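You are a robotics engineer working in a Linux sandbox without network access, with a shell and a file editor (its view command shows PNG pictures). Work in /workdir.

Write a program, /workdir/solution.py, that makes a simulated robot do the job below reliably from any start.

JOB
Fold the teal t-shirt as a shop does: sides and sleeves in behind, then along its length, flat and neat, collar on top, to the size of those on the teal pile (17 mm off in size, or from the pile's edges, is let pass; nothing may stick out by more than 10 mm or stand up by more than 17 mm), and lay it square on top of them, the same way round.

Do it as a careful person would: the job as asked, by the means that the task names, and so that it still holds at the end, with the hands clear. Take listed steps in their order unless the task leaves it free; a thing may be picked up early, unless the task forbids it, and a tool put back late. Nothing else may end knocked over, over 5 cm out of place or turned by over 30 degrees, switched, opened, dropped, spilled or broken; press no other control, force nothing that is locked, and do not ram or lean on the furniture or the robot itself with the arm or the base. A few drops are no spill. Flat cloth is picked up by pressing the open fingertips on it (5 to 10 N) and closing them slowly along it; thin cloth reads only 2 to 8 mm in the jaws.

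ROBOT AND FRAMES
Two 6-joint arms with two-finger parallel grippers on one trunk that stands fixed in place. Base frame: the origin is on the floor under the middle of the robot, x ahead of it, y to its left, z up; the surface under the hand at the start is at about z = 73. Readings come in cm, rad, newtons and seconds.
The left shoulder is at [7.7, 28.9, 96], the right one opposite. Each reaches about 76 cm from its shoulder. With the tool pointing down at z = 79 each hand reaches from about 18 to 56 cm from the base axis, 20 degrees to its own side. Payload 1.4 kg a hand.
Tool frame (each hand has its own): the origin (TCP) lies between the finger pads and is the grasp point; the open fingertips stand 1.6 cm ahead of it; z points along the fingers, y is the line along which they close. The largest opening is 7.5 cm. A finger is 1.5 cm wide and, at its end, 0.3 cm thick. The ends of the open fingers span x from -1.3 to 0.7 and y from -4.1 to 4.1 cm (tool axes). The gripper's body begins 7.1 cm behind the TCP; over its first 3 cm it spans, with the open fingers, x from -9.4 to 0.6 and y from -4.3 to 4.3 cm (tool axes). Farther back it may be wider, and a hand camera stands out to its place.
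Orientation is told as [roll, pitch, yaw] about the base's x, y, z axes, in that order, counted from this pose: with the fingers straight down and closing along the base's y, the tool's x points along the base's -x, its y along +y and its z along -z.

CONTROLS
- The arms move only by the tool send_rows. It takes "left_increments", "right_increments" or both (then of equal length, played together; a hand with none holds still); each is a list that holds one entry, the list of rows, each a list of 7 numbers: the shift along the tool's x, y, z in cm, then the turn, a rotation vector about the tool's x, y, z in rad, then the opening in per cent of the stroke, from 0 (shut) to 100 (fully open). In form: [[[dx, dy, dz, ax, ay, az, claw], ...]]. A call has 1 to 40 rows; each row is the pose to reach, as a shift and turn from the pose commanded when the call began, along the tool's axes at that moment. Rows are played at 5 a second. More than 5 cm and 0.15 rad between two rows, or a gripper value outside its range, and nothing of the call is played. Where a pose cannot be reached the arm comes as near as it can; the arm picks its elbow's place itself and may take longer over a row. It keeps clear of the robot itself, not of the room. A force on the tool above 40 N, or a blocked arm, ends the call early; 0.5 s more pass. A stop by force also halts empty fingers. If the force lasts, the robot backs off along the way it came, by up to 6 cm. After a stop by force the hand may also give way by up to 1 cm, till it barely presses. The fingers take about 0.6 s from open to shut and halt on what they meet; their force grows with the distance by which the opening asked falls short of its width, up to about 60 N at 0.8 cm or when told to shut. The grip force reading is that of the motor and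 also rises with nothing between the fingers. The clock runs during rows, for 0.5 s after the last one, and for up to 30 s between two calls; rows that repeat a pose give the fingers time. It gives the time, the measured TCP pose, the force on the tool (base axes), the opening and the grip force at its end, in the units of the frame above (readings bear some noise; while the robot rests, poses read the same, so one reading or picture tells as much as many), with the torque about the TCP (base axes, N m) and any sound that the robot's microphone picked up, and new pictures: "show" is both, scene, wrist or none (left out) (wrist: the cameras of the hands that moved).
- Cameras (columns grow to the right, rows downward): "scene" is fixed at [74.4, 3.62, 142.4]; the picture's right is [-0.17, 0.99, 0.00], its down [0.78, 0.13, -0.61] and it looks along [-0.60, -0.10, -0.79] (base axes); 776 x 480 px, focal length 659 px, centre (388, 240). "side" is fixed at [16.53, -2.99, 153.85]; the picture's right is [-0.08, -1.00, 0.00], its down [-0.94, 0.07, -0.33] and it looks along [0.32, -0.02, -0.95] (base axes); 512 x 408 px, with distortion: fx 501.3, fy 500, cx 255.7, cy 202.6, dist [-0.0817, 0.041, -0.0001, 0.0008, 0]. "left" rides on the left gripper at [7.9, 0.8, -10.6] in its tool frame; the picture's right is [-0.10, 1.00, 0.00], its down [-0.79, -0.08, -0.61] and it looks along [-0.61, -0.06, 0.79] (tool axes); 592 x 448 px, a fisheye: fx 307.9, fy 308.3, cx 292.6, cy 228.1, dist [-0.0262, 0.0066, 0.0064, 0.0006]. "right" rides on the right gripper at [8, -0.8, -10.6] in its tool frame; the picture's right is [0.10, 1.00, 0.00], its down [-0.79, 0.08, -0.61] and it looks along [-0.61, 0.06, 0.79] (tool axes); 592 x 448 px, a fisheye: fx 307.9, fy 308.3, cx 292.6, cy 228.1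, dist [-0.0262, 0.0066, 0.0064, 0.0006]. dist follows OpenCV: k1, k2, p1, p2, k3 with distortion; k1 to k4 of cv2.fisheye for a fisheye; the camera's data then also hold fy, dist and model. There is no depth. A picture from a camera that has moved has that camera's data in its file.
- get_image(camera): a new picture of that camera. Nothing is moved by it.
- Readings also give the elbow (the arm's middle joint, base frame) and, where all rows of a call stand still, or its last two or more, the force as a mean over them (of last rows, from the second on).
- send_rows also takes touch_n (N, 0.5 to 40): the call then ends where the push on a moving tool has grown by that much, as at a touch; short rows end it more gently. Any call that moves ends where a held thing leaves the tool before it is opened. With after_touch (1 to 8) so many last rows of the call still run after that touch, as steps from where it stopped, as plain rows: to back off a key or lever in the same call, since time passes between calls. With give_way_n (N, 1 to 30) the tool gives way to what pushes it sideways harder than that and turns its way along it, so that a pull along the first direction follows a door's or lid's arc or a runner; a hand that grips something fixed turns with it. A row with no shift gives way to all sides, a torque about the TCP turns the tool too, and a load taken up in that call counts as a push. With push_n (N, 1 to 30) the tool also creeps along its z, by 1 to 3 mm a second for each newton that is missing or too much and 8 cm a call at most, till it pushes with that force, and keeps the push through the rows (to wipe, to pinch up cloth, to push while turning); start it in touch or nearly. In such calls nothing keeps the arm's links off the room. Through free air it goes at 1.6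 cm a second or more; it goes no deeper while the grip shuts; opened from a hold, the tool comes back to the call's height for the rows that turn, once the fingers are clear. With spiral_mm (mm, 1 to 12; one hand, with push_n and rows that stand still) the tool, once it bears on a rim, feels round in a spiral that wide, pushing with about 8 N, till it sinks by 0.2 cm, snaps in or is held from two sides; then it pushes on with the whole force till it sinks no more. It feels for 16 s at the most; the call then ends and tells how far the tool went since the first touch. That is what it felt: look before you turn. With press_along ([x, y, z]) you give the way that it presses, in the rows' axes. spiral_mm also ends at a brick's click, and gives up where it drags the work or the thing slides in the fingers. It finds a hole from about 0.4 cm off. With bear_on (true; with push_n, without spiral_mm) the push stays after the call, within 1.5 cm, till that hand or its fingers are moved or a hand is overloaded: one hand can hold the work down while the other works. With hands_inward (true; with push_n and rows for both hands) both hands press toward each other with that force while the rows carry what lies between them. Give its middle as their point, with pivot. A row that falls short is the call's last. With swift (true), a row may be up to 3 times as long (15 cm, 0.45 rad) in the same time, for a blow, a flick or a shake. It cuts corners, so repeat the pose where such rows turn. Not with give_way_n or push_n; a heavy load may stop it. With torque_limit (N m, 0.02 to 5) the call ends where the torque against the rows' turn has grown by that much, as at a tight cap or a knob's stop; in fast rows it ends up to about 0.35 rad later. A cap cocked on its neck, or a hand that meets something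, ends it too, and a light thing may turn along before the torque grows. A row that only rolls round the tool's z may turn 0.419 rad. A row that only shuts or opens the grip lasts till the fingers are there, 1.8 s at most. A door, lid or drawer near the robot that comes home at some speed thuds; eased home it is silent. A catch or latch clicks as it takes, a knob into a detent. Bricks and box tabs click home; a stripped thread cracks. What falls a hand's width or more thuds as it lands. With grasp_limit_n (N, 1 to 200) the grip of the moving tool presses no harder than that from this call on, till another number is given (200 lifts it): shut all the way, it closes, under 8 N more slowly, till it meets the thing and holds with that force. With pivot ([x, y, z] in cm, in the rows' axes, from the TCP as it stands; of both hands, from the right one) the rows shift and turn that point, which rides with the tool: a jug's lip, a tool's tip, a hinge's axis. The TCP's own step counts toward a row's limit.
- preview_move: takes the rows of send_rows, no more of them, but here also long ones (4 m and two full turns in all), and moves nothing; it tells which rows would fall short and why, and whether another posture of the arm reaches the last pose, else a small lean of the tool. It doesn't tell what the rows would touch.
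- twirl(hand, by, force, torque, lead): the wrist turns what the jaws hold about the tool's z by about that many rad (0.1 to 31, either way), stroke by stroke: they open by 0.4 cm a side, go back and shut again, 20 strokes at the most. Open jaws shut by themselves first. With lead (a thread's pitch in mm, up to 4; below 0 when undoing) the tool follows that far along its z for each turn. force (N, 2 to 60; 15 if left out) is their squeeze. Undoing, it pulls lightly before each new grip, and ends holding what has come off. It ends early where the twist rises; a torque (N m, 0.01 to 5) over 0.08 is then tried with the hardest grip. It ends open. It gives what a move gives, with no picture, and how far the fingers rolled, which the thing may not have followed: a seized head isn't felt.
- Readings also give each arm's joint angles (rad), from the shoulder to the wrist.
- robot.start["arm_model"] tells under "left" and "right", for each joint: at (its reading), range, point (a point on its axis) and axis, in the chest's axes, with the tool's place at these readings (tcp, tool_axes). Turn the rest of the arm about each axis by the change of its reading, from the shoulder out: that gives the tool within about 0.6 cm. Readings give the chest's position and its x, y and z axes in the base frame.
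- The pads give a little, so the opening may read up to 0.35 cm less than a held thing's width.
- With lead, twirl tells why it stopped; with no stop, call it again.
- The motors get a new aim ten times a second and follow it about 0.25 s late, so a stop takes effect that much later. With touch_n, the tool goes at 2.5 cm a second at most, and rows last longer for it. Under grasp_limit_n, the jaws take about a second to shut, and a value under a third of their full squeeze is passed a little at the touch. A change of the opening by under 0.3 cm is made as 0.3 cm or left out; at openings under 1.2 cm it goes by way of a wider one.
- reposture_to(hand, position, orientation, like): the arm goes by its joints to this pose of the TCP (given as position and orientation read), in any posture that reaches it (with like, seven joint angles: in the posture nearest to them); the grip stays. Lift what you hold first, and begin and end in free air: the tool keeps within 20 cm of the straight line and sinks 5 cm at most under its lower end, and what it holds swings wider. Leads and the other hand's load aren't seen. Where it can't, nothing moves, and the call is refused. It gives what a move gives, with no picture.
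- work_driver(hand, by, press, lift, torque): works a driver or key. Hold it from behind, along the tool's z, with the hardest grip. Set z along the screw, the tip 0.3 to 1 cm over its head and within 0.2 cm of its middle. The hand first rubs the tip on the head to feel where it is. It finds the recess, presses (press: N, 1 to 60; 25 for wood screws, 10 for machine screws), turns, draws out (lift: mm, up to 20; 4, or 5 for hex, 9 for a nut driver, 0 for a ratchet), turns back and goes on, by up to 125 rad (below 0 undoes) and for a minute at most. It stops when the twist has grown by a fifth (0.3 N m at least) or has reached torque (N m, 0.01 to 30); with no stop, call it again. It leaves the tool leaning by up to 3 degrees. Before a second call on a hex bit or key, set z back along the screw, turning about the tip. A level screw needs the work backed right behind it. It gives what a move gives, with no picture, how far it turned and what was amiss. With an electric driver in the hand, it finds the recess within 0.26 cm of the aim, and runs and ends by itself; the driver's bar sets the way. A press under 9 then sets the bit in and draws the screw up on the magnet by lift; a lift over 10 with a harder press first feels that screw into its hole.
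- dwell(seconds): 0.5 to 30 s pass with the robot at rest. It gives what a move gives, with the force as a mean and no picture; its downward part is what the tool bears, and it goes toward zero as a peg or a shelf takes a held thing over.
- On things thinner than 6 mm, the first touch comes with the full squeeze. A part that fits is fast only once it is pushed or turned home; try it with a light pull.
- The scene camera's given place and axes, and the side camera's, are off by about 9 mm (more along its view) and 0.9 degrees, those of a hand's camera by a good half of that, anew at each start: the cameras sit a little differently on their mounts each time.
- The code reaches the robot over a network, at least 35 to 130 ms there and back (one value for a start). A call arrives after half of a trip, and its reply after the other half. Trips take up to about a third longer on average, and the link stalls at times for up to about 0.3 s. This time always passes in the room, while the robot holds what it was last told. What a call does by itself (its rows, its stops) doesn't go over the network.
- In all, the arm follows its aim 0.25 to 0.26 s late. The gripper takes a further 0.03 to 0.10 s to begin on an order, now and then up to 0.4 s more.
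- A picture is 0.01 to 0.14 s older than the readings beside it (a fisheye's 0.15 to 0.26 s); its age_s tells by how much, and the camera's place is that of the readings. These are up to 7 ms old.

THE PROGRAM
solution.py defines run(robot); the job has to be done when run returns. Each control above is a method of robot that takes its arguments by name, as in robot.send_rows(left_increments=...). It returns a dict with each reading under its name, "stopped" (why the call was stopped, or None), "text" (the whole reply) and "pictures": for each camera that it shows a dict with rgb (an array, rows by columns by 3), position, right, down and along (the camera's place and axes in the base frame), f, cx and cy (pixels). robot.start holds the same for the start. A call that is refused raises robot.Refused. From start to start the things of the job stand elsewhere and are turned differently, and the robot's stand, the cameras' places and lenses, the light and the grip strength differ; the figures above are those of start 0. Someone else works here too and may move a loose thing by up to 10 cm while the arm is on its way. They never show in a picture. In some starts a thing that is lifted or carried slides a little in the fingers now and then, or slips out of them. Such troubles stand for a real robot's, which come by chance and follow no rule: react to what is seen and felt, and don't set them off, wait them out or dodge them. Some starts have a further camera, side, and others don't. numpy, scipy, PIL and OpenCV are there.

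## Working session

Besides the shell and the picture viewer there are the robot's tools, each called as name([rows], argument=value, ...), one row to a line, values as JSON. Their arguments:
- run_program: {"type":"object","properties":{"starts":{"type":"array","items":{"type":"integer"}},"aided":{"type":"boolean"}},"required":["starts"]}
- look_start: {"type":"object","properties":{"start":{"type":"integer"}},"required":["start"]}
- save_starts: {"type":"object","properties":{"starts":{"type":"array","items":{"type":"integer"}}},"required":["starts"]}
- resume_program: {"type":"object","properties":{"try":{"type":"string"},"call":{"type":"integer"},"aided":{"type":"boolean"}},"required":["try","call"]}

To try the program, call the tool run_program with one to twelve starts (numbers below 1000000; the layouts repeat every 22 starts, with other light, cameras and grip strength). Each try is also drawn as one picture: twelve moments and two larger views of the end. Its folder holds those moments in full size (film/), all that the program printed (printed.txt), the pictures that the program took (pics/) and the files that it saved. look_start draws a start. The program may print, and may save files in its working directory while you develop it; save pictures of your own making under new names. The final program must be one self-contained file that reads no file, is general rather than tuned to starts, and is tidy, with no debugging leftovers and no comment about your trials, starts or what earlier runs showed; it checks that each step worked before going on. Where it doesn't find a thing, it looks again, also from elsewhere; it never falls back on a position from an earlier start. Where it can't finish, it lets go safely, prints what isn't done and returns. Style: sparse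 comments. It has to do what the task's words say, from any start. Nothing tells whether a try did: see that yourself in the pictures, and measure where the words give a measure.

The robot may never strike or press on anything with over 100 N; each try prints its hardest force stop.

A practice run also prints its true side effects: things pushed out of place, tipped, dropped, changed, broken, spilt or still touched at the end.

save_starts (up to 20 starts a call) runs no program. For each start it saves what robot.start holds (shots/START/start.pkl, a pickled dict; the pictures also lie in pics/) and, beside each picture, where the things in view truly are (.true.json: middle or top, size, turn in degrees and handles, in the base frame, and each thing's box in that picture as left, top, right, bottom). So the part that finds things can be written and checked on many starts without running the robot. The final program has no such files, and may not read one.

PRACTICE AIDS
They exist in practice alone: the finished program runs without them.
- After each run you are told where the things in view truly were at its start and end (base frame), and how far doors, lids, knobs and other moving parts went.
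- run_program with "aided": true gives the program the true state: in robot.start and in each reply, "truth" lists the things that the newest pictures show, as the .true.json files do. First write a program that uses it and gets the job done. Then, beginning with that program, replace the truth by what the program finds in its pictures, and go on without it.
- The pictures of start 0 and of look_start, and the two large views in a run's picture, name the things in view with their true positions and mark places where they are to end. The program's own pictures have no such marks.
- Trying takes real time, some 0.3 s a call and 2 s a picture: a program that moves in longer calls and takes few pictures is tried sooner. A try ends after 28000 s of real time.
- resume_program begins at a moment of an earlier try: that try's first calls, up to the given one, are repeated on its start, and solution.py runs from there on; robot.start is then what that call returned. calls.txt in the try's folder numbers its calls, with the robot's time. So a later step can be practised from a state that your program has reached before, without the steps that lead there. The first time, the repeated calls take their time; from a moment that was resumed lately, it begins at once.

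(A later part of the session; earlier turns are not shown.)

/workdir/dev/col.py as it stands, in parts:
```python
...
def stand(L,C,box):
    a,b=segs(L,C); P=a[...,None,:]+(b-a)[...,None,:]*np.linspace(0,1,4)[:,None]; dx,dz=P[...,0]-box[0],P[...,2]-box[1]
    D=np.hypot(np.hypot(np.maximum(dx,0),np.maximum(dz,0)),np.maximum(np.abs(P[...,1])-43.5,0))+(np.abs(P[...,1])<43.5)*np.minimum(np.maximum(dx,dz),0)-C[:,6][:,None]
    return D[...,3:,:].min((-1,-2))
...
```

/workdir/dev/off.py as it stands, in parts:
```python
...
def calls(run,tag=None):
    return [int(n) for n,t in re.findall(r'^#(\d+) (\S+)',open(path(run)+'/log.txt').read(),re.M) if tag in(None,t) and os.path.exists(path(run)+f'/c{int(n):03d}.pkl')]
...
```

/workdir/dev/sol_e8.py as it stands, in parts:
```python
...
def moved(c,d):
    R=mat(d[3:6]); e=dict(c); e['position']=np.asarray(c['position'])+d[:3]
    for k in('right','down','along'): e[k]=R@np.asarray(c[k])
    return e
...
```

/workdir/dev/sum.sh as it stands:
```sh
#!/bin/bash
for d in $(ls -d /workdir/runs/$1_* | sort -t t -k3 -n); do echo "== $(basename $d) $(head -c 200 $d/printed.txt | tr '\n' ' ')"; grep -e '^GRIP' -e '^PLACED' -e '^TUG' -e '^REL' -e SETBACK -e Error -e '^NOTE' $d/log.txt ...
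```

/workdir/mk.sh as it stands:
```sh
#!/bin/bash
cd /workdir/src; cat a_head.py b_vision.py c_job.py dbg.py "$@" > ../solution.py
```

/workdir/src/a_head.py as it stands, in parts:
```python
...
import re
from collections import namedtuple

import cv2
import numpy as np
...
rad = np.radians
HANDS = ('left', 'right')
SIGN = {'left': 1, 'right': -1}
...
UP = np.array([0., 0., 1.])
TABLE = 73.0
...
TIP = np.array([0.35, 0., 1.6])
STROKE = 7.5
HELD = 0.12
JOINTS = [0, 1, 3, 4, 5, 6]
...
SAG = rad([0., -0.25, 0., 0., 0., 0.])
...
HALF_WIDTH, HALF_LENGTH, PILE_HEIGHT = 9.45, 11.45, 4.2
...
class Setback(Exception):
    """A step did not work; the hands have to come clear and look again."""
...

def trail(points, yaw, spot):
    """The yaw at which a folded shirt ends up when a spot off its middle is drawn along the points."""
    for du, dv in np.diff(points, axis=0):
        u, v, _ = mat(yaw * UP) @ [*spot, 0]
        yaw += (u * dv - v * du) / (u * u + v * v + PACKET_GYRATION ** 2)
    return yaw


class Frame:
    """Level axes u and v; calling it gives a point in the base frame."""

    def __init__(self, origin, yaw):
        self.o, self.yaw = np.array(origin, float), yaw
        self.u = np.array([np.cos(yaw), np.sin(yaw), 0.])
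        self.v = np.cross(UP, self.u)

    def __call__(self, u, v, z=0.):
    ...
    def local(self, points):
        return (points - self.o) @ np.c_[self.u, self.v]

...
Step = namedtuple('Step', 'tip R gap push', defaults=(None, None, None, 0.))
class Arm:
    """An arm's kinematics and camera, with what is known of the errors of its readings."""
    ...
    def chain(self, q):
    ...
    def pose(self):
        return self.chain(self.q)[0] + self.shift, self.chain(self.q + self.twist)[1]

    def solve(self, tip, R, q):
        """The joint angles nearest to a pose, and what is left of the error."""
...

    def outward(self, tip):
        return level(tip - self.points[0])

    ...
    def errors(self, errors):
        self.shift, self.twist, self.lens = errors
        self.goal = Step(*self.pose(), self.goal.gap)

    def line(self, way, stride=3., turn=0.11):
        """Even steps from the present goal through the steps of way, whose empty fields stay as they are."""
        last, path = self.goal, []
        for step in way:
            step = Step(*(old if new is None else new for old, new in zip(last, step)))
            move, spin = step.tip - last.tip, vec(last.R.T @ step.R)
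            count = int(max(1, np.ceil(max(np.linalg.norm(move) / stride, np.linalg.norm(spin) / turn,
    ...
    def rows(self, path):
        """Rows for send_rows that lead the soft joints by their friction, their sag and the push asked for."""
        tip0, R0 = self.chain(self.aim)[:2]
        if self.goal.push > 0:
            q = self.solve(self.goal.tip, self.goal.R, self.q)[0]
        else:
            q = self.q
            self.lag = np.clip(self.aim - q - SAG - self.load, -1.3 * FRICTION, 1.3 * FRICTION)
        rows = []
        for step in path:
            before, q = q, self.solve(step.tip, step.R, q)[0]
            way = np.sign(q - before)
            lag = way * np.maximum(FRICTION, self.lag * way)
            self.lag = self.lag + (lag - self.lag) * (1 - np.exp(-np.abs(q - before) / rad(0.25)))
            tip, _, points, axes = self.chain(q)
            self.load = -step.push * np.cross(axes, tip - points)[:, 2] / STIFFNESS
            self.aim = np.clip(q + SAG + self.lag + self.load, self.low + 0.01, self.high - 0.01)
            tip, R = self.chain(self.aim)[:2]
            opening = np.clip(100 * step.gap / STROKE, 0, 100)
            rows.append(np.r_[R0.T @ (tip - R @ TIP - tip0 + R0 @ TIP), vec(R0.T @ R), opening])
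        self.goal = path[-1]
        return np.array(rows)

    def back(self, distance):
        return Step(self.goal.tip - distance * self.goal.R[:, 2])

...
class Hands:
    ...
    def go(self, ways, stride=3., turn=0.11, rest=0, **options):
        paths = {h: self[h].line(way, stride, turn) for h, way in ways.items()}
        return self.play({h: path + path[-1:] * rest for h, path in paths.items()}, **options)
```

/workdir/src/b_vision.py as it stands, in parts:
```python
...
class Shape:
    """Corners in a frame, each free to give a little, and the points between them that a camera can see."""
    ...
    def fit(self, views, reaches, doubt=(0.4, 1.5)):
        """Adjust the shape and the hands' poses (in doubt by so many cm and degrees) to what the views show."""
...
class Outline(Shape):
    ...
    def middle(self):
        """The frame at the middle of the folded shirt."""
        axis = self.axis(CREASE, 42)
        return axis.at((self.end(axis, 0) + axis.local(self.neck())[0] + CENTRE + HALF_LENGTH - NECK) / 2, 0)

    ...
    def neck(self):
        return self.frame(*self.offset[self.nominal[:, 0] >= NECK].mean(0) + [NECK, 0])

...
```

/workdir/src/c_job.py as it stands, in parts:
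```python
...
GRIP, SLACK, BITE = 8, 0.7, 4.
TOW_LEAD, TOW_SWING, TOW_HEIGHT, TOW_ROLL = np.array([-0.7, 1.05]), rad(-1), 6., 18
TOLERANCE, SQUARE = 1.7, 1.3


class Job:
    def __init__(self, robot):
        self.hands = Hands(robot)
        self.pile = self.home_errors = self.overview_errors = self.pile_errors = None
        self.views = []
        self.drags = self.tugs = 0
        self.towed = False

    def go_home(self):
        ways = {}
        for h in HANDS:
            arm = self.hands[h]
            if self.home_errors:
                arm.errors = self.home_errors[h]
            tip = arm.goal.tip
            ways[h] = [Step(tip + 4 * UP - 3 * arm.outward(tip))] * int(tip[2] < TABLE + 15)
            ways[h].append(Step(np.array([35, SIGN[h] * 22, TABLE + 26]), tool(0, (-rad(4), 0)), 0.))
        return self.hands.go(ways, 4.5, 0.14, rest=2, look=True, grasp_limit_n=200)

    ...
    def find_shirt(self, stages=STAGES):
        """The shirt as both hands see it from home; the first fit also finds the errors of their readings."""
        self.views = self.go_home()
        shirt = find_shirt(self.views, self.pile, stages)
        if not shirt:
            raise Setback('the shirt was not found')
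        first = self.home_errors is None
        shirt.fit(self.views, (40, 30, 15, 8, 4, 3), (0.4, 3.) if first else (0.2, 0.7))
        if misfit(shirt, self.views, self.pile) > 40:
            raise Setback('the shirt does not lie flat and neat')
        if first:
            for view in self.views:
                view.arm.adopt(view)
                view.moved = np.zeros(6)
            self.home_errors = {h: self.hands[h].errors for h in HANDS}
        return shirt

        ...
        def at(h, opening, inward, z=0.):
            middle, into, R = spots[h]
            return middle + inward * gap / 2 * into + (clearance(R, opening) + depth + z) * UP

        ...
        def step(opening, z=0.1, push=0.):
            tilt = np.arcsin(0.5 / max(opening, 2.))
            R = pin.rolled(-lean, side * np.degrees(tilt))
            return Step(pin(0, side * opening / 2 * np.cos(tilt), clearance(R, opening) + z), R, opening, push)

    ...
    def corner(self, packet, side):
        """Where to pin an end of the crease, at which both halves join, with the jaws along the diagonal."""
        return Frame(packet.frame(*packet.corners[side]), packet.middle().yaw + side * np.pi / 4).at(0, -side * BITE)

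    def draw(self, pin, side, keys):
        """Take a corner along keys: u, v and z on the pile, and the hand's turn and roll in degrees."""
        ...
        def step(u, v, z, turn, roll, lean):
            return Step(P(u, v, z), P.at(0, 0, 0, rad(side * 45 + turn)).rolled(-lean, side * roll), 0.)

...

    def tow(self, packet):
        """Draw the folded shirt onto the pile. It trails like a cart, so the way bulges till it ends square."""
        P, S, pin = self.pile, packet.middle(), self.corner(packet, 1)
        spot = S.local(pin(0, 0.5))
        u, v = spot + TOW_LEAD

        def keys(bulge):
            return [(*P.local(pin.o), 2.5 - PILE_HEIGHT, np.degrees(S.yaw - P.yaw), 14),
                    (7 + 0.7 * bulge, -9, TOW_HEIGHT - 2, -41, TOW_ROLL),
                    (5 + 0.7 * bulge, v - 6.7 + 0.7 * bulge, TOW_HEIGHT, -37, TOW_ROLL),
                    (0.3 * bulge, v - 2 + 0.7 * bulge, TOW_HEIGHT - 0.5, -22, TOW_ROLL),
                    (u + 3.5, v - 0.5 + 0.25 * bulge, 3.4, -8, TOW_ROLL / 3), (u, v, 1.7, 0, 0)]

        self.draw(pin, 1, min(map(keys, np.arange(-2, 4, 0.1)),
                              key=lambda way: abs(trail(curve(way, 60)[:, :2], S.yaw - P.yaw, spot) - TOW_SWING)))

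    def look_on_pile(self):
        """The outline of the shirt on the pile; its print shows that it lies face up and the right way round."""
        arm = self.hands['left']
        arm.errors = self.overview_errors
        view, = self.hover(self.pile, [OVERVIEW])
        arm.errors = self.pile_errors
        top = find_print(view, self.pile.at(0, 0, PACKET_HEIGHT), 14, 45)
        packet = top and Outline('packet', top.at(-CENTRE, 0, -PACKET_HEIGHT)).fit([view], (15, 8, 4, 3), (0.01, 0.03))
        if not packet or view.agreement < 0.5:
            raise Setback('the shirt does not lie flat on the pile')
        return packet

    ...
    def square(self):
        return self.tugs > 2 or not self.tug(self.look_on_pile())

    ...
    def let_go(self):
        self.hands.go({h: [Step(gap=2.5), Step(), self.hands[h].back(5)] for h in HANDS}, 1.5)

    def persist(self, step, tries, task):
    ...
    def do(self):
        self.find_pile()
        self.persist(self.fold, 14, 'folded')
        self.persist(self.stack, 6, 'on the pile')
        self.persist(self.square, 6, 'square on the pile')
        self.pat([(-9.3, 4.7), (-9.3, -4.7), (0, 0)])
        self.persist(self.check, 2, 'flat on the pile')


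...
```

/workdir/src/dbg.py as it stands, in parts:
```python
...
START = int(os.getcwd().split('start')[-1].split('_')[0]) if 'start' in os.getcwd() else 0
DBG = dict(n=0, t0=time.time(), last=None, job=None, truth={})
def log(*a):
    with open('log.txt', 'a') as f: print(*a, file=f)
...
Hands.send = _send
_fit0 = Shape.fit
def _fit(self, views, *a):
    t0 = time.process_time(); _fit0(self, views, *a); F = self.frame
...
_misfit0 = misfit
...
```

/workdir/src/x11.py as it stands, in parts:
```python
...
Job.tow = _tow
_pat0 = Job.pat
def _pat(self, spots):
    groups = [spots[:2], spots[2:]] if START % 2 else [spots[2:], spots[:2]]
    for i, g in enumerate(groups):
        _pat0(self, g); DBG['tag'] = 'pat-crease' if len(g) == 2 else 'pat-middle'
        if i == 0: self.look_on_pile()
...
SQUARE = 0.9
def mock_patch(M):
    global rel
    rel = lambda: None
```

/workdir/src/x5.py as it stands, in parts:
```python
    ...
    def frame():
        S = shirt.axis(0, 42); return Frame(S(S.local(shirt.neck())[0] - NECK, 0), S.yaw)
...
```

```bash
cd /workdir && cp src/a_head.py dev/a_head_035.py && cp src/c_job.py dev/c_job_035.py && python3 - <<'E'
import re
p='/workdir/src/a_head.py'; s=open(p).read()
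def rep(a,b):
    global s
    assert s.count(a)==1,(s.count(a),a); s=s.replace(a,b)
rep("""STROKE = 7.5
""","""CAMERA_END = np.array([8.9, 0., -13.8])
STAND_CORNER, STAND_MARGIN = np.array([16.2, 45., 85.9]), 2.5
STROKE = 7.5
""")
a=s.index("def trail("); b=s.index("class Frame:"); s=s[:a]+s[b:]
rep("""    def outward(self, tip):
""","""    def joints(self, step, q):
        \"\"\"The joint angles for a step, moved ahead as far as the camera needs to clear the robot's stand.\"\"\"
        q = self.solve(step.tip, step.R, q)[0]
        tip, R = self.chain(q)[:2]
        x, y, z = np.abs(tip + R @ CAMERA_END) - STAND_CORNER
        ahead = np.sqrt(STAND_MARGIN ** 2 - max(z, 0) ** 2) - x if y < 0 and z < STAND_MARGIN else 0
        return self.solve(step.tip + [ahead, 0, 0], step.R, q)[0] if ahead > 0 else q

    def outward(self, tip):
""")
rep("q = self.solve(self.goal.tip, self.goal.R, self.q)[0]","q = self.joints(self.goal, self.q)")
rep("before, q = q, self.solve(step.tip, step.R, q)[0]","before, q = q, self.joints(step, q)")
rep("""        self.goal = Step(*self.pose(), self.goal.gap)


def is_swift""","""        self.goal = Step(*self.pose(), self.goal.gap)

    def settle(self):
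        \"\"\"In free air, tell from the joints where their aim lies.\"\"\"
        self.aim = self.q + SAG + self.lag


def is_swift""")
open(p,'w').write(s)

p='/workdir/src/c_job.py'; s=open(p).read()
rep("TOW_LEAD, TOW_SWING, TOW_HEIGHT, TOW_ROLL = np.array([-0.7, 1.05]), rad(-1), 6., 18\nTOLERANCE, SQUARE = 1.7, 1.3","TOW_LEAD, BULGE = (-0.6, 1.05), 0.3\nTOLERANCE, SQUARE = 1.7, 0.85")
a=s.index("    def tow(self"); b=s.index("    def look_on_pile")
s=s[:a]+'''    def tow(self, packet):
        """Draw the folded shirt onto the pile. It trails like a cart, so the way curves till it has swung square."""
        P, S, pin = self.pile, packet.middle(), self.corner(packet, 1)
        u, v = S.local(pin(0, 0.5)) + TOW_LEAD
        self.draw(pin, 1, [(*P.local(pin.o), 2.5 - PILE_HEIGHT, np.degrees(S.yaw - P.yaw), 14),
                           (7 + 0.7 * BULGE, -9, 4, -41, 18), (5 + 0.7 * BULGE, v - 6.7 + 0.7 * BULGE, 6, -37, 18), (0.3 * BULGE, v - 2 + 0.7 * BULGE, 5.5, -22, 18),
                           (u + 3.5, v - 0.5 + 0.25 * BULGE, 3.4, -8, 6), (u, v, 1.7, 0, 0)])

'''+s[b:]
rep("""        shirt = find_shirt(self.views, self.pile, stages)
        if not shirt:
            raise Setback('the shirt was not found')
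        first = self.home_errors is None
""","""        first = self.home_errors is None
        shirt = find_shirt(self.views, self.pile, ['flat'] if first else stages)
        if not shirt:
            raise Setback('the shirt was not found')
""")
rep("""        self.hands.go({h: [Step(gap=2.5), Step(), self.hands[h].back(5)] for h in HANDS}, 1.5)
""","""        \"\"\"Open the hands and lift them clear, one at a time, so that one that is stuck does not keep the other.\"\"\"
        for h in HANDS:
            arm = self.hands[h]
            aside = np.clip(home(h) - arm.goal.tip, -2, 2) * [1, 1, 0]
            with suppress(Setback):
                self.hands.go({h: [Step(gap=2.5), Step(), Step(arm.goal.tip + aside + 6 * UP)]}, 1.5, rest=1)
                arm.settle()
""")
rep("""            ways[h].append(Step(np.array([35, SIGN[h] * 22, TABLE + 26]), tool""","""            ways[h].append(Step(home(h), tool""")
rep("""

class Job:""","""

def home(hand):
    return np.array([35, SIGN[hand] * 22, TABLE + 26])


class Job:""")
rep("[(-9.3, 4.7), (-9.3, -4.7), (0, 0)]","[(-9.3, 4.7), (-9.3, -4.7)]")
open(p,'w').write(s)
p='/workdir/src/a_head.py'; s=open(p).read()
rep("from collections import namedtuple\n","from collections import namedtuple\nfrom contextlib import suppress\n"); open(p,'w').write(s)
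E
cat > dev/t42.py <<'E'
exec(open('/workdir/dev/off.py').read())
worst=[]
for run in sum((runs(r) for r in sys.argv[1].split(',')),[]):
    try: n=calls(run,'go_home')[0]; J=at(run,n)
    except Exception as e: continue
    t=DBG['truth']['teal t-shirt']
    s=find_shirt(J.views,J.pile,['flat'])
    s.fit(J.views,(40,30,15,8,4,3),(0.4,3.)); m=SOL._misfit0(s,J.views,J.pile)
    e=(s.neck()-t['neck'])[:2]; c=s.frame.local(np.array(t['own_corners'][:2])).mean(0)
    print(run,'misfit',m,'ag',[round(v.agreement,2) for v in J.views],'neck',e,'hem',c,'rot',[np.degrees(np.linalg.norm(v.moved[3:])).round(1) for v in J.views])
E
./mk.sh x11.py; python3 dev/t42.py 032,033,034,035 | sed -e 's/np.float64//g' | awk '{print}' | sort -t' ' -k3 -n -r | head -14
```

```text
035_79 misfit 0.0 ag [(0.96), (0.97)] neck [ 0.24 -0.19] hem [-0.25  0.3 ] rot [(2.8), (3.4)]
035_77 misfit 0.0 ag [(0.97), (0.97)] neck [ 0.22 -0.16] hem [-0.23  0.57] rot [(3.8), (3.6)]
035_76 misfit 0.0 ag [(0.95), (0.96)] neck [ 0.58 -0.26] hem [-0.67 -0.36] rot [(3.5), (2.3)]
035_73 misfit 0.0 ag [(0.96), (0.96)] neck [ 0.21 -0.15] hem [-0.31 -0.09] rot [(3.2), (2.0)]
035_72 misfit 0.0 ag [(0.96), (0.97)] neck [0.03 0.4 ] hem [-0.1 -0.2] rot [(6.2), (5.0)]
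035_45 misfit 0.0 ag [(0.95), (0.97)] neck [ 0.27 -0.08] hem [-0.34  0.1 ] rot [(3.8), (2.6)]
035_20 misfit 0.0 ag [(0.97), (0.97)] neck [ 0.22 -0.1 ] hem [-0.31 -0.09] rot [(1.5), (4.9)]
035_2 misfit 0.0 ag [(0.96), (0.94)] neck [0.21 0.24] hem [-0.39  0.36] rot [(1.9), (2.8)]
035_128 misfit 0.0 ag [(0.95), (0.96)] neck [ 0.68 -0.28] hem [-0.71 -0.08] rot [(3.3), (2.6)]
035_126 misfit 0.0 ag [(0.96), (0.96)] neck [0.43 0.19] hem [-0.48  0.43] rot [(4.0), (2.3)]
035_124 misfit 0.0 ag [(0.97), (0.96)] neck [0.52 0.18] hem [-0.58  0.33] rot [(4.1), (2.1)]
035_100 misfit 0.0 ag [(0.96), (0.97)] neck [ 0.31 -0.24] hem [-0.32  0.01] rot [(2.0), (3.6)]
034_77 misfit 0.0 ag [(0.97), (0.97)] neck [ 0.21 -0.28] hem [-0.21  0.54] rot [(3.9), (3.5)]
034_48 misfit 0.0 ag [(0.95), (0.97)] neck [0.7 0. ] hem [-0.66 -0.45] rot [(1.5), (3.0)]
```

```bash
cd /workdir && python3 dev/t42.py 032,033,034,035 | sed -e 's/np.float64//g' | awk '$3>0 || $0 ~ /\(0\.[0-8][0-9]?\),|\(0\.[0-8][0-9]?\)\] neck/' | head; python3 - <<'E'
p='/workdir/src/x11.py'; s=open(p).read()
a=s.index("_pat0 = Job.pat"); b=s.index("def mock_patch")
s=s[:a]+"""_pat0 = Job.pat
def _pat(self, spots): DBG['tag'] = 'pat'; _pat0(self, spots)
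Job.pat = _pat
BULGE = [0., 0.7][START // 22 % 2]; log('NOTE bulge', BULGE)
"""+s[b:]
open('/workdir/src/x12.py','w').write(s)
E
./mk.sh x12.py; python3 dev/mock2.py q 0 3 8 9 11 17 18 2>&1 | cut -c1-150 | grep -v -e '^GRIP' -e '^WAY' -e '^PLACED' -e '^NOTE' -e '^TUG'
```

```text
The shirt is folded and lies on the pile.
== 0 #89 go_home t=206.4
#7 pinch t=20.8 gap 2.6 at 0/10 stand 0.6 elbow 37
#8 pinch t=22.0 gap 4.6 at 0/3 stand 0.6 elbow 40
#9 pinch t=23.2 gap 4.6 at 0/3 stand 0.6 elbow 40
#10 pinch t=24.4 gap 4.6 at 0/3 stand 0.6 elbow 40
#34 pinch t=76.4 gap 0.9 at 2/3 stand 31.8 swift elbow 56
#35 fold_length t=80.4 gap 0.7 at 0/17 stand 27.2 swift elbow 68
The shirt is folded and lies on the pile.
== 3 #89 go_home t=207.4
#6 fold_side t=19.4 gap 1.3 at 15/18 stand 1.3 swift elbow 37
#7 pinch t=21.8 gap 2.1 at 0/9 stand 0.7 elbow 40
#8 pinch t=23.0 gap 3.8 at 0/3 stand 0.7 elbow 43
#9 pinch t=24.2 gap 3.8 at 0/3 stand 0.7 elbow 43
#10 pinch t=25.4 gap 3.8 at 0/3 stand 0.7 elbow 43
#11 pinch t=26.4 gap 0.8 at 1/2 stand 2.0 swift elbow 41
#34 pinch t=77.4 gap 0.9 at 2/3 stand 31.6 swift elbow 54
#35 fold_length t=81.4 gap 0.7 at 0/17 stand 27.2 swift elbow 67
The shirt is folded and lies on the pile.
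== 8 #89 go_home t=206.6
#7 pinch t=21.8 gap 2.8 at 0/10 stand 0.8 elbow 40
#8 pinch t=23.0 gap 4.8 at 0/3 stand 0.8 elbow 44
#9 pinch t=24.2 gap 4.8 at 0/3 stand 0.8 elbow 44
#10 pinch t=25.4 gap 4.8 at 0/3 stand 0.8 elbow 44
#34 pinch t=77.6 gap 0.9 at 2/3 stand 32.0 swift elbow 55
#35 fold_length t=81.6 gap 0.7 at 0/17 stand 27.3 swift elbow 67
The shirt is folded and lies on the pile.
== 9 #90 go_home t=209.4
#16 pinch t=41.2 gap 2.7 at 0/10 stand 0.8 elbow 40
#17 pinch t=42.4 gap 4.8 at 0/3 stand 0.8 elbow 43
#18 pinch t=43.6 gap 4.8 at 0/3 stand 0.8 elbow 43
#19 pinch t=44.8 gap 4.8 at 0/3 stand 0.8 elbow 43
#34 pinch t=77.0 gap 0.9 at 2/3 stand 32.0 swift elbow 55
#35 fold_length t=81.0 gap 0.7 at 0/17 stand 27.3 swift elbow 67
The shirt is folded and lies on the pile.
== 11 #90 go_home t=209.2
#7 pinch t=20.2 gap 2.3 at 0/10 stand 0.8 elbow 37
#8 pinch t=21.4 gap 4.3 at 0/3 stand 0.8 elbow 40
#9 pinch t=22.6 gap 4.3 at 0/3 stand 0.8 elbow 40
#10 pinch t=23.8 gap 4.3 at 0/3 stand 0.8 elbow 40
#34 pinch t=75.8 gap 0.9 at 2/3 stand 31.6 swift elbow 55
#35 fold_length t=79.8 gap 0.7 at 0/17 stand 27.2 swift elbow 68
The shirt is folded and lies on the pile.
== 17 #90 go_home t=211.6
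#16 pinch t=41.2 gap 2.6 at 0/10 stand 0.7 elbow 38
#17 pinch t=42.4 gap 4.7 at 0/3 stand 0.7 elbow 42
#18 pinch t=43.6 gap 4.7 at 0/3 stand 0.7 elbow 42
#19 pinch t=44.8 gap 4.7 at 0/3 stand 0.7 elbow 42
#34 pinch t=76.8 gap 0.9 at 2/3 stand 31.9 swift elbow 56
#35 fold_length t=80.8 gap 0.7 at 0/17 stand 27.3 swift elbow 68
#43 slide t=104.0 gap 13.8 at 11/17 stand 12.6 elbow 29
#44 slide t=108.0 gap 17.8 at 0/17 stand 15.7 elbow 31
The shirt is folded and lies on the pile.
== 18 #90 go_home t=208.8
#34 pinch t=75.8 gap 0.9 at 2/3 stand 31.9 swift elbow 56
#35 fold_length t=79.8 gap 0.7 at 0/17 stand 27.3 swift elbow 68
#43 slide t=102.8 gap 14.2 at 11/16 stand 12.6 elbow 30
#50 survey t=120.0 gap 51.7 at 1/2 stand 15.7 swift elbow 41 lean 6
#68 draw t=161.6 gap 52.3 at 0/12 stand 15.7 elbow 30
#76 draw t=178.2 gap 52.3 at 0/12 stand 15.7 elbow 30
#84 draw t=194.8 gap 52.3 at 0/12 stand 15.7 elbow 30
```

```bash
cd /workdir && python3 - <<'E'
p='/workdir/src/x12.py'; s=open(p).read()
s=s.replace("BULGE = [0., 0.7][START // 22 % 2]","BULGE = 0. if START in (2, 73, 45, 269, 277, 283) else 0.7")
open(p,'w').write(s)
p='/workdir/src/dbg.py'; s=open(p).read()
s=s.replace("_fit0 = Shape.fit\n","""_rows0 = Arm.rows
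def _rows(self, path):
    aim = self.aim; rows = _rows0(self, path); J = DBG['job']
    if J and not DBG.get('mock'):
        with open('aims.pkl', 'ab') as f: pickle.dump((DBG['n'] + 1, [h for h in HANDS if J.hands[h] is self][0], aim, rows), f)
    return rows
Arm.rows = _rows
_fit0 = Shape.fit
""")
open(p,'w').write(s)
E
sed -i 's/    rel = lambda: None/    rel = lambda: None; DBG["mock"] = True/' src/x12.py; ./mk.sh x12.py; python3 dev/mock2.py q 4 2>&1 | tail -3
```

```text
PLACED tug [ 0.5 -1.5] 1.1 edges [-0.31  1.73  0.6  -1.32]
TUG 1 [[-8.6, 5.3], [-8.9, 6.5], [-9.1, 7.6]]
PLACED pat [ 0.5 -1.5] 1.1 edges [-0.31  1.73  0.6  -1.32]
```

run_program(starts=[45,128,2,73,77,124,269,272,277,281,283,285], aided=true)

```text
start 45: the program ran to its end; ended at 188 s after 69 calls; force stops 0; side effects: none; picture: runs/036_start45/film.png
truly, at the start (base frame, cm): teal t-shirt middle [52.8, -10.3, 73.2], its own corners (two of the hem, then the upper outer ends) [[25.7, -19.2, 73.2], [35.7, 12.6, 73.2], [71.3, 10.3, 73.3], [56.1, -37.8, 73.3]], the middle of its top edge [72.1, -16.4, 73.2], 100% lying open; folded teal t-shirt middle [47.7, 38.8, 76.1], turned -85.0 degrees; folded teal t-shirt middle [49.0, 38.4, 74.0], turned -88.0 degrees
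truly, at the end (base frame, cm): teal t-shirt middle [45.3, 38.8, 78.4], its own corners (two of the hem, then the upper outer ends) [[52.6, 41.2, 78.1], [52.9, 37.6, 78.1], [48.3, 35.5, 78.1], [41.2, 41.6, 78.0]], the middle of its top edge [57.8, 39.7, 77.3], 31% lying open; folded teal t-shirt middle [47.6, 38.9, 76.1], turned -85.0 degrees; folded teal t-shirt middle [49.0, 38.4, 74.0], turned -88.0 degrees
The shirt is folded and lies on the pile.

start 128: the program ran to its end; ended at 222 s after 76 calls; force stops 0; side effects: none; picture: runs/036_start128/film.png
truly, at the start (base frame, cm): teal t-shirt middle [42.9, 5.2, 73.2], its own corners (two of the hem, then the upper outer ends) [[17.8, -8.3, 73.2], [22.1, 24.7, 73.2], [57.5, 28.8, 73.3], [51.0, -21.3, 73.3]], the middle of its top edge [63.0, 2.6, 73.2], 100% lying open; folded teal t-shirt middle [43.5, 47.5, 76.1], turned -119.0 degrees; folded teal t-shirt middle [43.8, 46.8, 74.0], turned -122.0 degrees
truly, at the end (base frame, cm): teal t-shirt middle [42.1, 47.8, 78.4], its own corners (two of the hem, then the upper outer ends) [[50.7, 45.5, 77.9], [47.9, 40.2, 78.1], [47.4, 48.0, 79.2], [44.1, 51.3, 78.1]], the middle of its top edge [51.9, 42.8, 77.3], 29% lying open; folded teal t-shirt middle [43.5, 47.6, 76.1], turned -119.0 degrees; folded teal t-shirt middle [43.8, 46.8, 74.0], turned -122.0 degrees
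The shirt is folded and lies on the pile.

start 2: the program ran to its end; ended at 190 s after 68 calls; force stops 0; side effects: none; picture: runs/036_start2/film.png
truly, at the start (base frame, cm): teal t-shirt middle [49.4, -9.8, 73.2], its own corners (two of the hem, then the upper outer ends) [[32.5, -32.8, 73.2], [22.2, -1.2, 73.2], [52.4, 17.7, 73.3], [68.1, -30.2, 73.3]], the middle of its top edge [68.7, -3.5, 73.2], 100% lying open; folded teal t-shirt middle [35.9, 41.8, 76.1], turned -90.0 degrees; folded teal t-shirt middle [37.0, 40.9, 74.0], turned -92.0 degrees
truly, at the end (base frame, cm): teal t-shirt middle [34.2, 42.5, 78.4], its own corners (two of the hem, then the upper outer ends) [[42.2, 44.1, 78.1], [41.9, 41.1, 78.3], [34.8, 40.2, 78.4], [34.4, 41.7, 77.6]], the middle of its top edge [45.9, 43.8, 77.3], 29% lying open; folded teal t-shirt middle [35.8, 41.9, 76.1], turned -89.0 degrees; folded teal t-shirt middle [37.0, 40.9, 74.0], turned -92.0 degrees
The shirt is folded and lies on the pile.

start 73: the program ran to its end; ended at 204 s after 67 calls; force stops 0; side effects: none; picture: runs/036_start73/film.png
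truly, at the start (base frame, cm): teal t-shirt middle [55.1, 2.7, 73.2], its own corners (two of the hem, then the upper outer ends) [[32.5, -14.7, 73.2], [31.4, 18.6, 73.2], [65.8, 28.3, 73.3], [67.4, -22.1, 73.3]], the middle of its top edge [75.4, 3.4, 73.2], 100% lying open; folded teal t-shirt middle [48.6, 40.3, 76.1], turned -72.0 degrees; folded teal t-shirt middle [49.9, 40.2, 74.0], turned -75.0 degrees
truly, at the end (base frame, cm): teal t-shirt middle [46.5, 39.6, 78.4], its own corners (two of the hem, then the upper outer ends) [[53.4, 41.3, 78.0], [55.6, 37.1, 78.1], [49.1, 38.6, 77.7], [48.0, 41.8, 78.0]], the middle of its top edge [58.1, 42.5, 77.3], 31% lying open; folded teal t-shirt middle [48.5, 40.3, 76.1], turned -72.0 degrees; folded teal t-shirt middle [49.9, 40.2, 74.0], turned -75.0 degrees
The shirt is folded and lies on the pile.

start 77: the program ran to its end; ended at 186 s after 67 calls; force stops 0; side effects: none; picture: runs/036_start77/film.png
truly, at the start (base frame, cm): teal t-shirt middle [51.4, -2.6, 73.2], its own corners (two of the hem, then the upper outer ends) [[30.0, -21.4, 73.2], [26.8, 11.7, 73.2], [60.4, 23.6, 73.3], [65.3, -26.7, 73.3]], the middle of its top edge [71.6, -0.7, 73.2], 100% lying open
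truly, at the end (base frame, cm): teal t-shirt middle [51.0, 46.0, 78.3], its own corners (two of the hem, then the upper outer ends) [[59.2, 49.6, 78.1], [60.0, 45.3, 78.0], [50.2, 42.4, 79.1], [52.0, 45.2, 77.6]], the middle of its top edge [62.1, 49.3, 77.7], 29% lying open; folded teal t-shirt middle [53.0, 46.8, 76.1], turned -74.0 degrees; folded teal t-shirt middle [54.5, 46.7, 74.0], turned -78.0 degrees
The shirt is folded and lies on the pile.

start 124: the program ran to its end; ended at 203 s after 69 calls; force stops 0; side effects: none; picture: runs/036_start124/film.png
truly, at the start (base frame, cm): teal t-shirt middle [50.4, -9.3, 73.2], its own corners (two of the hem, then the upper outer ends) [[32.5, -31.5, 73.2], [23.6, 0.6, 73.2], [54.8, 18.0, 73.3], [68.1, -30.6, 73.3]], the middle of its top edge [69.9, -4.0, 73.2], 100% lying open; folded teal t-shirt middle [46.2, 39.7, 76.1], turned -97.0 degrees; folded teal t-shirt middle [47.1, 38.2, 74.0], turned -99.0 degrees
truly, at the end (base frame, cm): teal t-shirt middle [43.9, 39.5, 78.3], its own corners (two of the hem, then the upper outer ends) [[52.0, 39.3, 78.1], [51.4, 35.7, 78.3], [42.1, 34.2, 78.1], [41.7, 43.6, 78.1]], the middle of its top edge [56.1, 36.7, 77.3], 30% lying open; folded teal t-shirt middle [46.2, 39.7, 76.1], turned -97.0 degrees; folded teal t-shirt middle [47.1, 38.2, 74.0], turned -99.0 degrees
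The shirt is folded and lies on the pile.

start 269: the program ran to its end; ended at 187 s after 69 calls; force stops 0; side effects: none; picture: runs/036_start269/film.png
truly, at the start (base frame, cm): teal t-shirt middle [51.7, 5.4, 73.2], its own corners (two of the hem, then the upper outer ends) [[29.1, -11.9, 73.2], [28.1, 21.4, 73.2], [62.4, 31.0, 73.3], [63.9, -19.5, 73.3]], the middle of its top edge [72.0, 6.0, 73.2], 100% lying open; folded teal t-shirt middle [46.9, 44.9, 76.1], turned -119.0 degrees; folded teal t-shirt middle [47.2, 44.2, 74.0], turned -122.0 degrees
truly, at the end (base frame, cm): teal t-shirt middle [45.8, 45.1, 78.3], its own corners (two of the hem, then the upper outer ends) [[53.6, 41.8, 78.1], [51.6, 38.6, 78.0], [48.5, 43.9, 78.1], [46.9, 48.4, 78.1]], the middle of its top edge [56.3, 39.7, 77.3], 30% lying open; folded teal t-shirt middle [46.9, 45.0, 76.1], turned -119.0 degrees; folded teal t-shirt middle [47.2, 44.2, 74.0], turned -122.0 degrees
The shirt is folded and lies on the pile.

start 272: the program ran to its end; ended at 191 s after 71 calls; force stops 0; side effects: none; picture: runs/036_start272/film.png
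truly, at the start (base frame, cm): teal t-shirt middle [47.6, -15.5, 73.2], its own corners (two of the hem, then the upper outer ends) [[24.6, -32.3, 73.2], [24.3, 1.0, 73.2], [58.9, 9.8, 73.3], [59.3, -40.6, 73.3]], the middle of its top edge [67.9, -15.4, 73.2], 100% lying open; folded teal t-shirt middle [38.9, 30.3, 76.1], turned -83.0 degrees; folded teal t-shirt middle [40.2, 30.1, 74.0], turned -85.0 degrees
truly, at the end (base frame, cm): teal t-shirt middle [37.4, 29.2, 78.4], its own corners (two of the hem, then the upper outer ends) [[46.1, 30.8, 78.4], [46.2, 28.0, 78.1], [39.7, 24.9, 78.1], [34.3, 31.0, 78.0]], the middle of its top edge [48.9, 29.8, 77.3], 29% lying open; folded teal t-shirt middle [38.7, 30.5, 76.1], turned -82.0 degrees; folded teal t-shirt middle [40.2, 30.1, 74.0], turned -85.0 degrees
Not done: the shirt lies on the pile, but an edge is 21 mm off

start 277: the program ran to its end; ended at 211 s after 77 calls; force stops 0; side effects: none; picture: runs/036_start277/film.png
truly, at the start (base frame, cm): teal t-shirt middle [46.5, 0.6, 73.2], its own corners (two of the hem, then the upper outer ends) [[25.5, -18.7, 73.2], [21.5, 14.4, 73.2], [54.9, 27.0, 73.3], [60.9, -23.1, 73.3]], the middle of its top edge [66.6, 3.0, 73.2], 100% lying open; folded teal t-shirt middle [44.0, 42.0, 76.1], turned -63.0 degrees; folded teal t-shirt middle [45.2, 41.4, 74.0], turned -65.0 degrees
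truly, at the end (base frame, cm): teal t-shirt middle [41.5, 40.5, 78.3], its own corners (two of the hem, then the upper outer ends) [[48.6, 46.2, 78.1], [51.6, 40.2, 78.1], [43.4, 41.9, 77.7], [39.3, 39.7, 77.6]], the middle of its top edge [51.1, 46.9, 77.3], 30% lying open; folded teal t-shirt middle [44.0, 42.0, 76.1], turned -62.0 degrees; folded teal t-shirt middle [45.2, 41.4, 74.0], turned -65.0 degrees
The shirt is folded and lies on the pile.

start 281: the program ran to its end; ended at 206 s after 76 calls; force stops 0; side effects: none; picture: runs/036_start281/film.png
truly, at the start (base frame, cm): teal t-shirt middle [46.2, 11.1, 73.2], its own corners (two of the hem, then the upper outer ends) [[26.1, -9.1, 73.2], [20.6, 23.7, 73.2], [53.4, 37.9, 73.3], [61.7, -11.9, 73.3]], the middle of its top edge [66.2, 14.4, 73.2], 100% lying open; folded teal t-shirt middle [41.5, 55.5, 76.1], turned -111.0 degrees; folded teal t-shirt middle [42.1, 54.8, 74.0], turned -114.0 degrees
truly, at the end (base frame, cm): teal t-shirt middle [40.2, 55.5, 78.3], its own corners (two of the hem, then the upper outer ends) [[48.1, 53.6, 78.1], [46.1, 49.6, 78.0], [40.1, 51.1, 78.1], [40.1, 59.7, 78.0]], the middle of its top edge [51.4, 51.2, 77.3], 32% lying open; folded teal t-shirt middle [41.5, 55.6, 76.1], turned -111.0 degrees; folded teal t-shirt middle [42.1, 54.8, 74.0], turned -114.0 degrees
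Not done: the shirt lies on the pile, but an edge is 22 mm off

start 283: the program ran to its end; ended at 187 s after 69 calls; force stops 0; side effects: none; picture: runs/036_start283/film.png
truly, at the start (base frame, cm): teal t-shirt middle [43.3, -3.4, 73.2], its own corners (two of the hem, then the upper outer ends) [[17.4, -15.3, 73.2], [23.7, 17.3, 73.2], [59.4, 19.2, 73.3], [49.8, -30.4, 73.3]], the middle of its top edge [63.2, -7.3, 73.2], 100% lying open; folded teal t-shirt middle [34.0, 49.2, 76.1], turned -59.0 degrees; folded teal t-shirt middle [35.2, 48.7, 74.0], turned -62.0 degrees
truly, at the end (base frame, cm): teal t-shirt middle [32.0, 47.7, 78.4], its own corners (two of the hem, then the upper outer ends) [[39.1, 52.5, 78.1], [40.1, 49.1, 77.9], [31.5, 50.5, 78.6], [31.9, 49.0, 77.6]], the middle of its top edge [42.5, 52.3, 77.3], 28% lying open; folded teal t-shirt middle [33.9, 49.2, 76.1], turned -59.0 degrees; folded teal t-shirt middle [35.2, 48.7, 74.0], turned -62.0 degrees
The shirt is folded and lies on the pile.

start 285: the program ran to its end; ended at 187 s after 68 calls; force stops 0; side effects: none; picture: runs/036_start285/film.png
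truly, at the start (base frame, cm): teal t-shirt middle [51.2, -4.0, 73.2], its own corners (two of the hem, then the upper outer ends) [[29.2, -22.1, 73.2], [27.0, 11.2, 73.2], [61.0, 22.0, 73.3], [64.3, -28.4, 73.3]], the middle of its top edge [71.4, -2.7, 73.2], 100% lying open; folded teal t-shirt middle [45.2, 46.9, 76.1], turned -111.0 degrees; folded teal t-shirt middle [45.8, 46.2, 74.0], turned -113.0 degrees
truly, at the end (base frame, cm): teal t-shirt middle [43.1, 47.8, 78.4], its own corners (two of the hem, then the upper outer ends) [[50.7, 45.9, 78.1], [48.9, 42.0, 78.0], [44.8, 48.1, 78.9], [42.8, 50.6, 78.3]], the middle of its top edge [54.9, 43.9, 77.3], 29% lying open; folded teal t-shirt middle [45.2, 47.0, 76.1], turned -111.0 degrees; folded teal t-shirt middle [45.8, 46.2, 74.0], turned -113.0 degrees
The shirt is folded and lies on the pile.
```

```bash
cd /workdir; bash dev/sum.sh 036; python3 dev/t38.py 036; python3 dev/t37.py 036 -1 >/dev/null
```

```text
== 036_start2 The shirt is folded and lies on the pile. 
NOTE bulge 0.0
GRIP [ 10.6  -28.54] -30.8 w [18.1, 19.5, 18.8]
PLACED tow [0.05 0.87] 1.4 edges [ 0.62 -0.32  0.73  1.4 ] | centre [-1.6, 0.6, 1.2] neck [10.2, 1.7, 0.1] top 3.1
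PLACED pat [-0.23  0.79] 1.6 edges [ 0.85 -0.19  0.49  1.36] | centre [-1.6, 0.6, 1.2] neck [10.1, 1.7, 0.1] top 3.1
== 036_start45 The shirt is folded and lies on the pile. 
NOTE bulge 0.0
GRIP [  8.89 -26.04] -32.7 w [18.9, 19.6, 19.5]
PLACED tow [-0.69 -0.27] -2.6 edges [1.43 1.45 0.06 0.47] | centre [-2.3, 0.2, 1.2] neck [10.2, 0.0, 0.1] top 3.7
PLACED pat [-0.64 -0.1 ] -2.3 edges [1.5  1.22 0.21 0.69] | centre [-2.3, 0.1, 1.2] neck [10.2, -0.1, 0.1] top 3.7
== 036_start73 The shirt is folded and lies on the pile. 
NOTE bulge 0.0
GRIP [  5.85 -27.5 ] -32.5 w [19.1, 20.4, 19.7]
PLACED tow [-0.77 -0.18] -4.8 edges [ 1.03  2.11 -0.08  0.89] | centre [-2.1, 0.0, 1.2] neck [9.8, -0.8, 0.1] top 3.7
PLACED pat [-0.85  0.22] -4.6 edges [ 1.3   1.77 -0.05  1.34] | centre [-2.1, -0.0, 1.2] neck [9.8, -0.9, 0.1] top 3.0
== 036_start77 The shirt is folded and lies on the pile. 
NOTE bulge 0.7
GRIP [  4.42 -28.82] -40.0 w [19.3, 19.8, 19.2]
PLACED tow [-0.67 -0.19] -2.2 edges [ 0.86  0.91 -0.42  0.47] | centre [-2.1, -0.2, 1.2] neck [9.4, -0.1, 0.5] top 3.7
PLACED pat [-0.44  0.24] -1.8 edges [0.91 0.67 0.09 0.86] | centre [-2.1, -0.2, 1.1] neck [9.4, -0.1, 0.5] top 3.4
== 036_start124 The shirt is folded and lies on the pile. 
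NOTE bulge 0.7
GRIP [ 10.84 -27.78] -37.8 w [18.5, 20.3, 20.1]
PLACED tow [-0.35 -0.78] -3.4 edges [1.31 1.79 0.18 0.3 ] | centre [-2.3, -0.5, 1.2] neck [10.2, -1.7, 0.1] top 3.3
PLACED pat [-0.48 -0.52] -3.0 edges [1.3  1.61 0.43 0.64] | centre [-2.3, -0.5, 1.1] neck [10.2, -1.8, 0.1] top 3.3
== 036_start128 The shirt is folded and lies on the pile. 
NOTE bulge 0.7
GRIP [ 11.75 -26.41] -30.4 w [18.3, 19.9, 20.5]
PLACED tow [ 0.93 -0.41] -4.2 edges [-0.34  2.54  1.67  0.41] | centre [-0.6, -0.3, 1.2] neck [10.6, -1.1, 0.1] top 3.4
TUG 1 [[-7.8, 7.1], [-8.8, 6.9], [-9.9, 6.8]]
PLACED tug [ 0.09 -0.65] 1.1 edges [0.21 2.03 0.34 0.98] | centre [-1.3, -0.5, 1.2] neck [9.7, -0.1, 0.1] top 3.4
PLACED pat [-0.1  -0.63] 1.5 edges [0.31 1.94 0.12 1.13] | centre [-1.3, -0.5, 1.2] neck [9.7, -0.1, 0.1] top 3.4
== 036_start269 The shirt is folded and lies on the pile. 
NOTE bulge 0.0
GRIP [ 10.58 -27.24] -31.5 w [18.4, 20.0, 19.5]
PLACED tow [ 0.18 -0.33] -1.4 edges [0.49 1.35 0.94 0.48] | centre [-1.0, -0.4, 1.2] neck [10.8, -0.2, 0.1] top 3.2
PLACED pat [ 0.03 -0.29] -0.9 edges [0.62 1.2  0.87 0.48] | centre [-1.0, -0.4, 1.1] neck [10.8, -0.1, 0.1] top 3.1
== 036_start272 Not done: the shirt lies on the pile, but an edge is 21 mm off 
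NOTE bulge 0.7
GRIP [ 10.68 -26.25] -28.2 w [18.0, 19.9, 20.5]
PLACED tow [-0.14 -0.77] -5.0 edges [ 0.57  2.37 -0.12  0.05] | centre [-1.5, -1.1, 1.2] neck [10.0, -2.0, 0.1] top 3.4
PLACED pat [-0.28 -0.52] -4.6 edges [ 0.53  2.1  -0.13  0.24] | centre [-1.5, -1.1, 1.2] neck [10.0, -2.1, 0.1] top 3.4
== 036_start277 The shirt is folded and lies on the pile. 
NOTE bulge 0.0
GRIP [  9.03 -27.47] -31.7 w [18.7, 20.7, 20.3]
PLACED tow [-1.35 -0.29] -4.9 edges [ 1.48  1.88 -1.2   0.87] | centre [-2.9, -0.1, 1.2] neck [8.6, 1.0, 0.1] top 3.5
PLACED pat [-1.    0.07] -4.3 edges [ 1.23  1.4  -0.64  1.34] | centre [-2.9, -0.2, 1.1] neck [8.6, 1.0, 0.1] top 3.3
== 036_start281 Not done: the shirt lies on the pile, but an edge is 22 mm off 
NOTE bulge 0.7
GRIP [ 11.05 -26.37] -28.7 w [19.6, 21.3, 21.5]
PLACED tow [ 0.49 -0.77] -1.6 edges [0.34 2.71 1.28 0.69] | centre [-0.8, -0.7, 1.2] neck [11.5, -1.3, -0.1] top 3.1
TUG 1 [[-8.5, 6.6], [-9.1, 7.1], [-9.7, 7.5]]
PLACED tug [ 0.43 -0.69] -0.0 edges [0.27 2.39 1.24 1.12] | centre [-1.2, -0.6, 1.2] neck [10.8, -0.6, 0.1] top 3.1
PLACED pat [ 0.09 -0.53] -0.1 edges [0.57 2.24 0.86 1.31] | centre [-1.2, -0.6, 1.1] neck [10.8, -0.6, 0.1] top 3.0
== 036_start283 The shirt is folded and lies on the pile. 
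NOTE bulge 0.0
GRIP [ 11.19 -26.96] -32.2 w [18.3, 19.7, 18.8]
PLACED tow [-0.68 -0.18] -3.7 edges [ 1.64  1.24 -0.22  0.43] | centre [-2.4, -0.3, 1.2] neck [9.1, -1.8, 0.1] top 3.2
PLACED pat [-0.79 -0.06] -3.7 edges [ 1.58  1.14 -0.27  0.5 ] | centre [-2.4, -0.3, 1.2] neck [9.0, -1.8, 0.1] top 3.2
== 036_start285 The shirt is folded and lies on the pile. 
NOTE bulge 0.7
GRIP [ 10.62 -27.51] -31.0 w [18.0, 19.7, 18.9]
PLACED tow [-0.55 -0.18] -3.1 edges [1.13 0.72 0.   0.16] | centre [-2.3, 0.1, 1.2] neck [10.2, 0.6, 0.1] top 4.0
PLACED pat [-0.61  0.06] -3.0 edges [1.36 0.5  0.05 0.34] | centre [-2.2, -0.0, 1.2] neck [10.2, 0.6, 0.1] top 3.5
036_2 before [ 10.6 -28. ] -29(-29 -28) after [-1.1  0.7] yaw 4.6 (side 4.8 end 4.3) corner [-12.1   8.5] pile [-0.1  0.1] 1.0 P [36. 42.] 0 bulge 0.0
036_45 before [  8.3 -26.1] -32(-33 -31) after [-1.4 -0.2] yaw -0.8 (side -1.7 end 0.5) corner [-12.   9.] pile [-0.1  0.1] 0.0 P [48. 39.] 5 bulge 0.0
036_73 before [  5.  -26.8] -32(-32 -32) after [-1.6  0.2] yaw -2.8 (side -3.0 end -2.6) corner [-11.5   9.7] pile [-0.1  0. ] 0.0 P [49. 40.] 18 bulge 0.0
036_77 before [  3.8 -27.6] -39(-40 -39) after [-1.5  0.5] yaw -0.1 (side -0.0 end -0.3) corner [-11.2   9.6] pile [-0.1  0.3] 1.0 P [53. 46.] 15 bulge 0.7
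036_124 before [  9.9 -27. ] -38(-39 -37) after [-1.5 -0.5] yaw -1.7 (side -2.0 end -1.2) corner [-11.3   8.5] pile [0. 0.] 0.0 P [46. 40.] 353 bulge 0.7
036_128 before [  9.9 -25.1] -31(-33 -30) after [-0.3 -0.3] yaw -3.1 (side -3.5 end -2.5) corner [-10.2   9. ] pile [-0.   0.1] 0.0 P [44. 48.] 331 bulge 0.7
036_269 before [  9.9 -26.9] -31(-32 -29) after [-0.7 -0.1] yaw -0.0 (side -0.4 end 0.5) corner [-10.7   8.5] pile [-0.   0.1] 0.0 P [47. 45.] 331 bulge 0.0
036_272 before [ 10.  -25.5] -28(-28 -28) after [-1.2 -0.6] yaw -2.7 (side -3.0 end -2.3) corner [-10.3   8.5] pile [-0.2  0.2] 1.0 P [39. 30.] 7 bulge 0.7
036_277 before [  8.4 -25.8] -28(-29 -27) after [-2.1  0.1] yaw -0.8 (side -1.0 end -0.7) corner [-11.5   9.4] pile [0. 0.] 1.0 P [44. 42.] 27 bulge 0.0
036_281 before [ 10.  -25.5] -28(-28 -29) after [-0.4 -0.4] yaw -0.9 (side -0.2 end -1.7) corner [-10.    8.9] pile [-0.   0.1] 0.0 P [42. 56.] 339 bulge 0.7
036_283 before [  9.8 -26.8] -30(-30 -29) after [-2.  -0.2] yaw -1.0 (side -1.2 end -0.9) corner [-11.6   8.6] pile [-0.1  0.1] 0.0 P [34. 49.] 31 bulge 0.0
036_285 before [ 10.3 -26.4] -29(-30 -28) after [-1.2  0.4] yaw -0.3 (side -0.7 end 0.3) corner [-11.8   9. ] pile [0. 0.] 0.0 P [45. 47.] 339 bulge 0.7
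```

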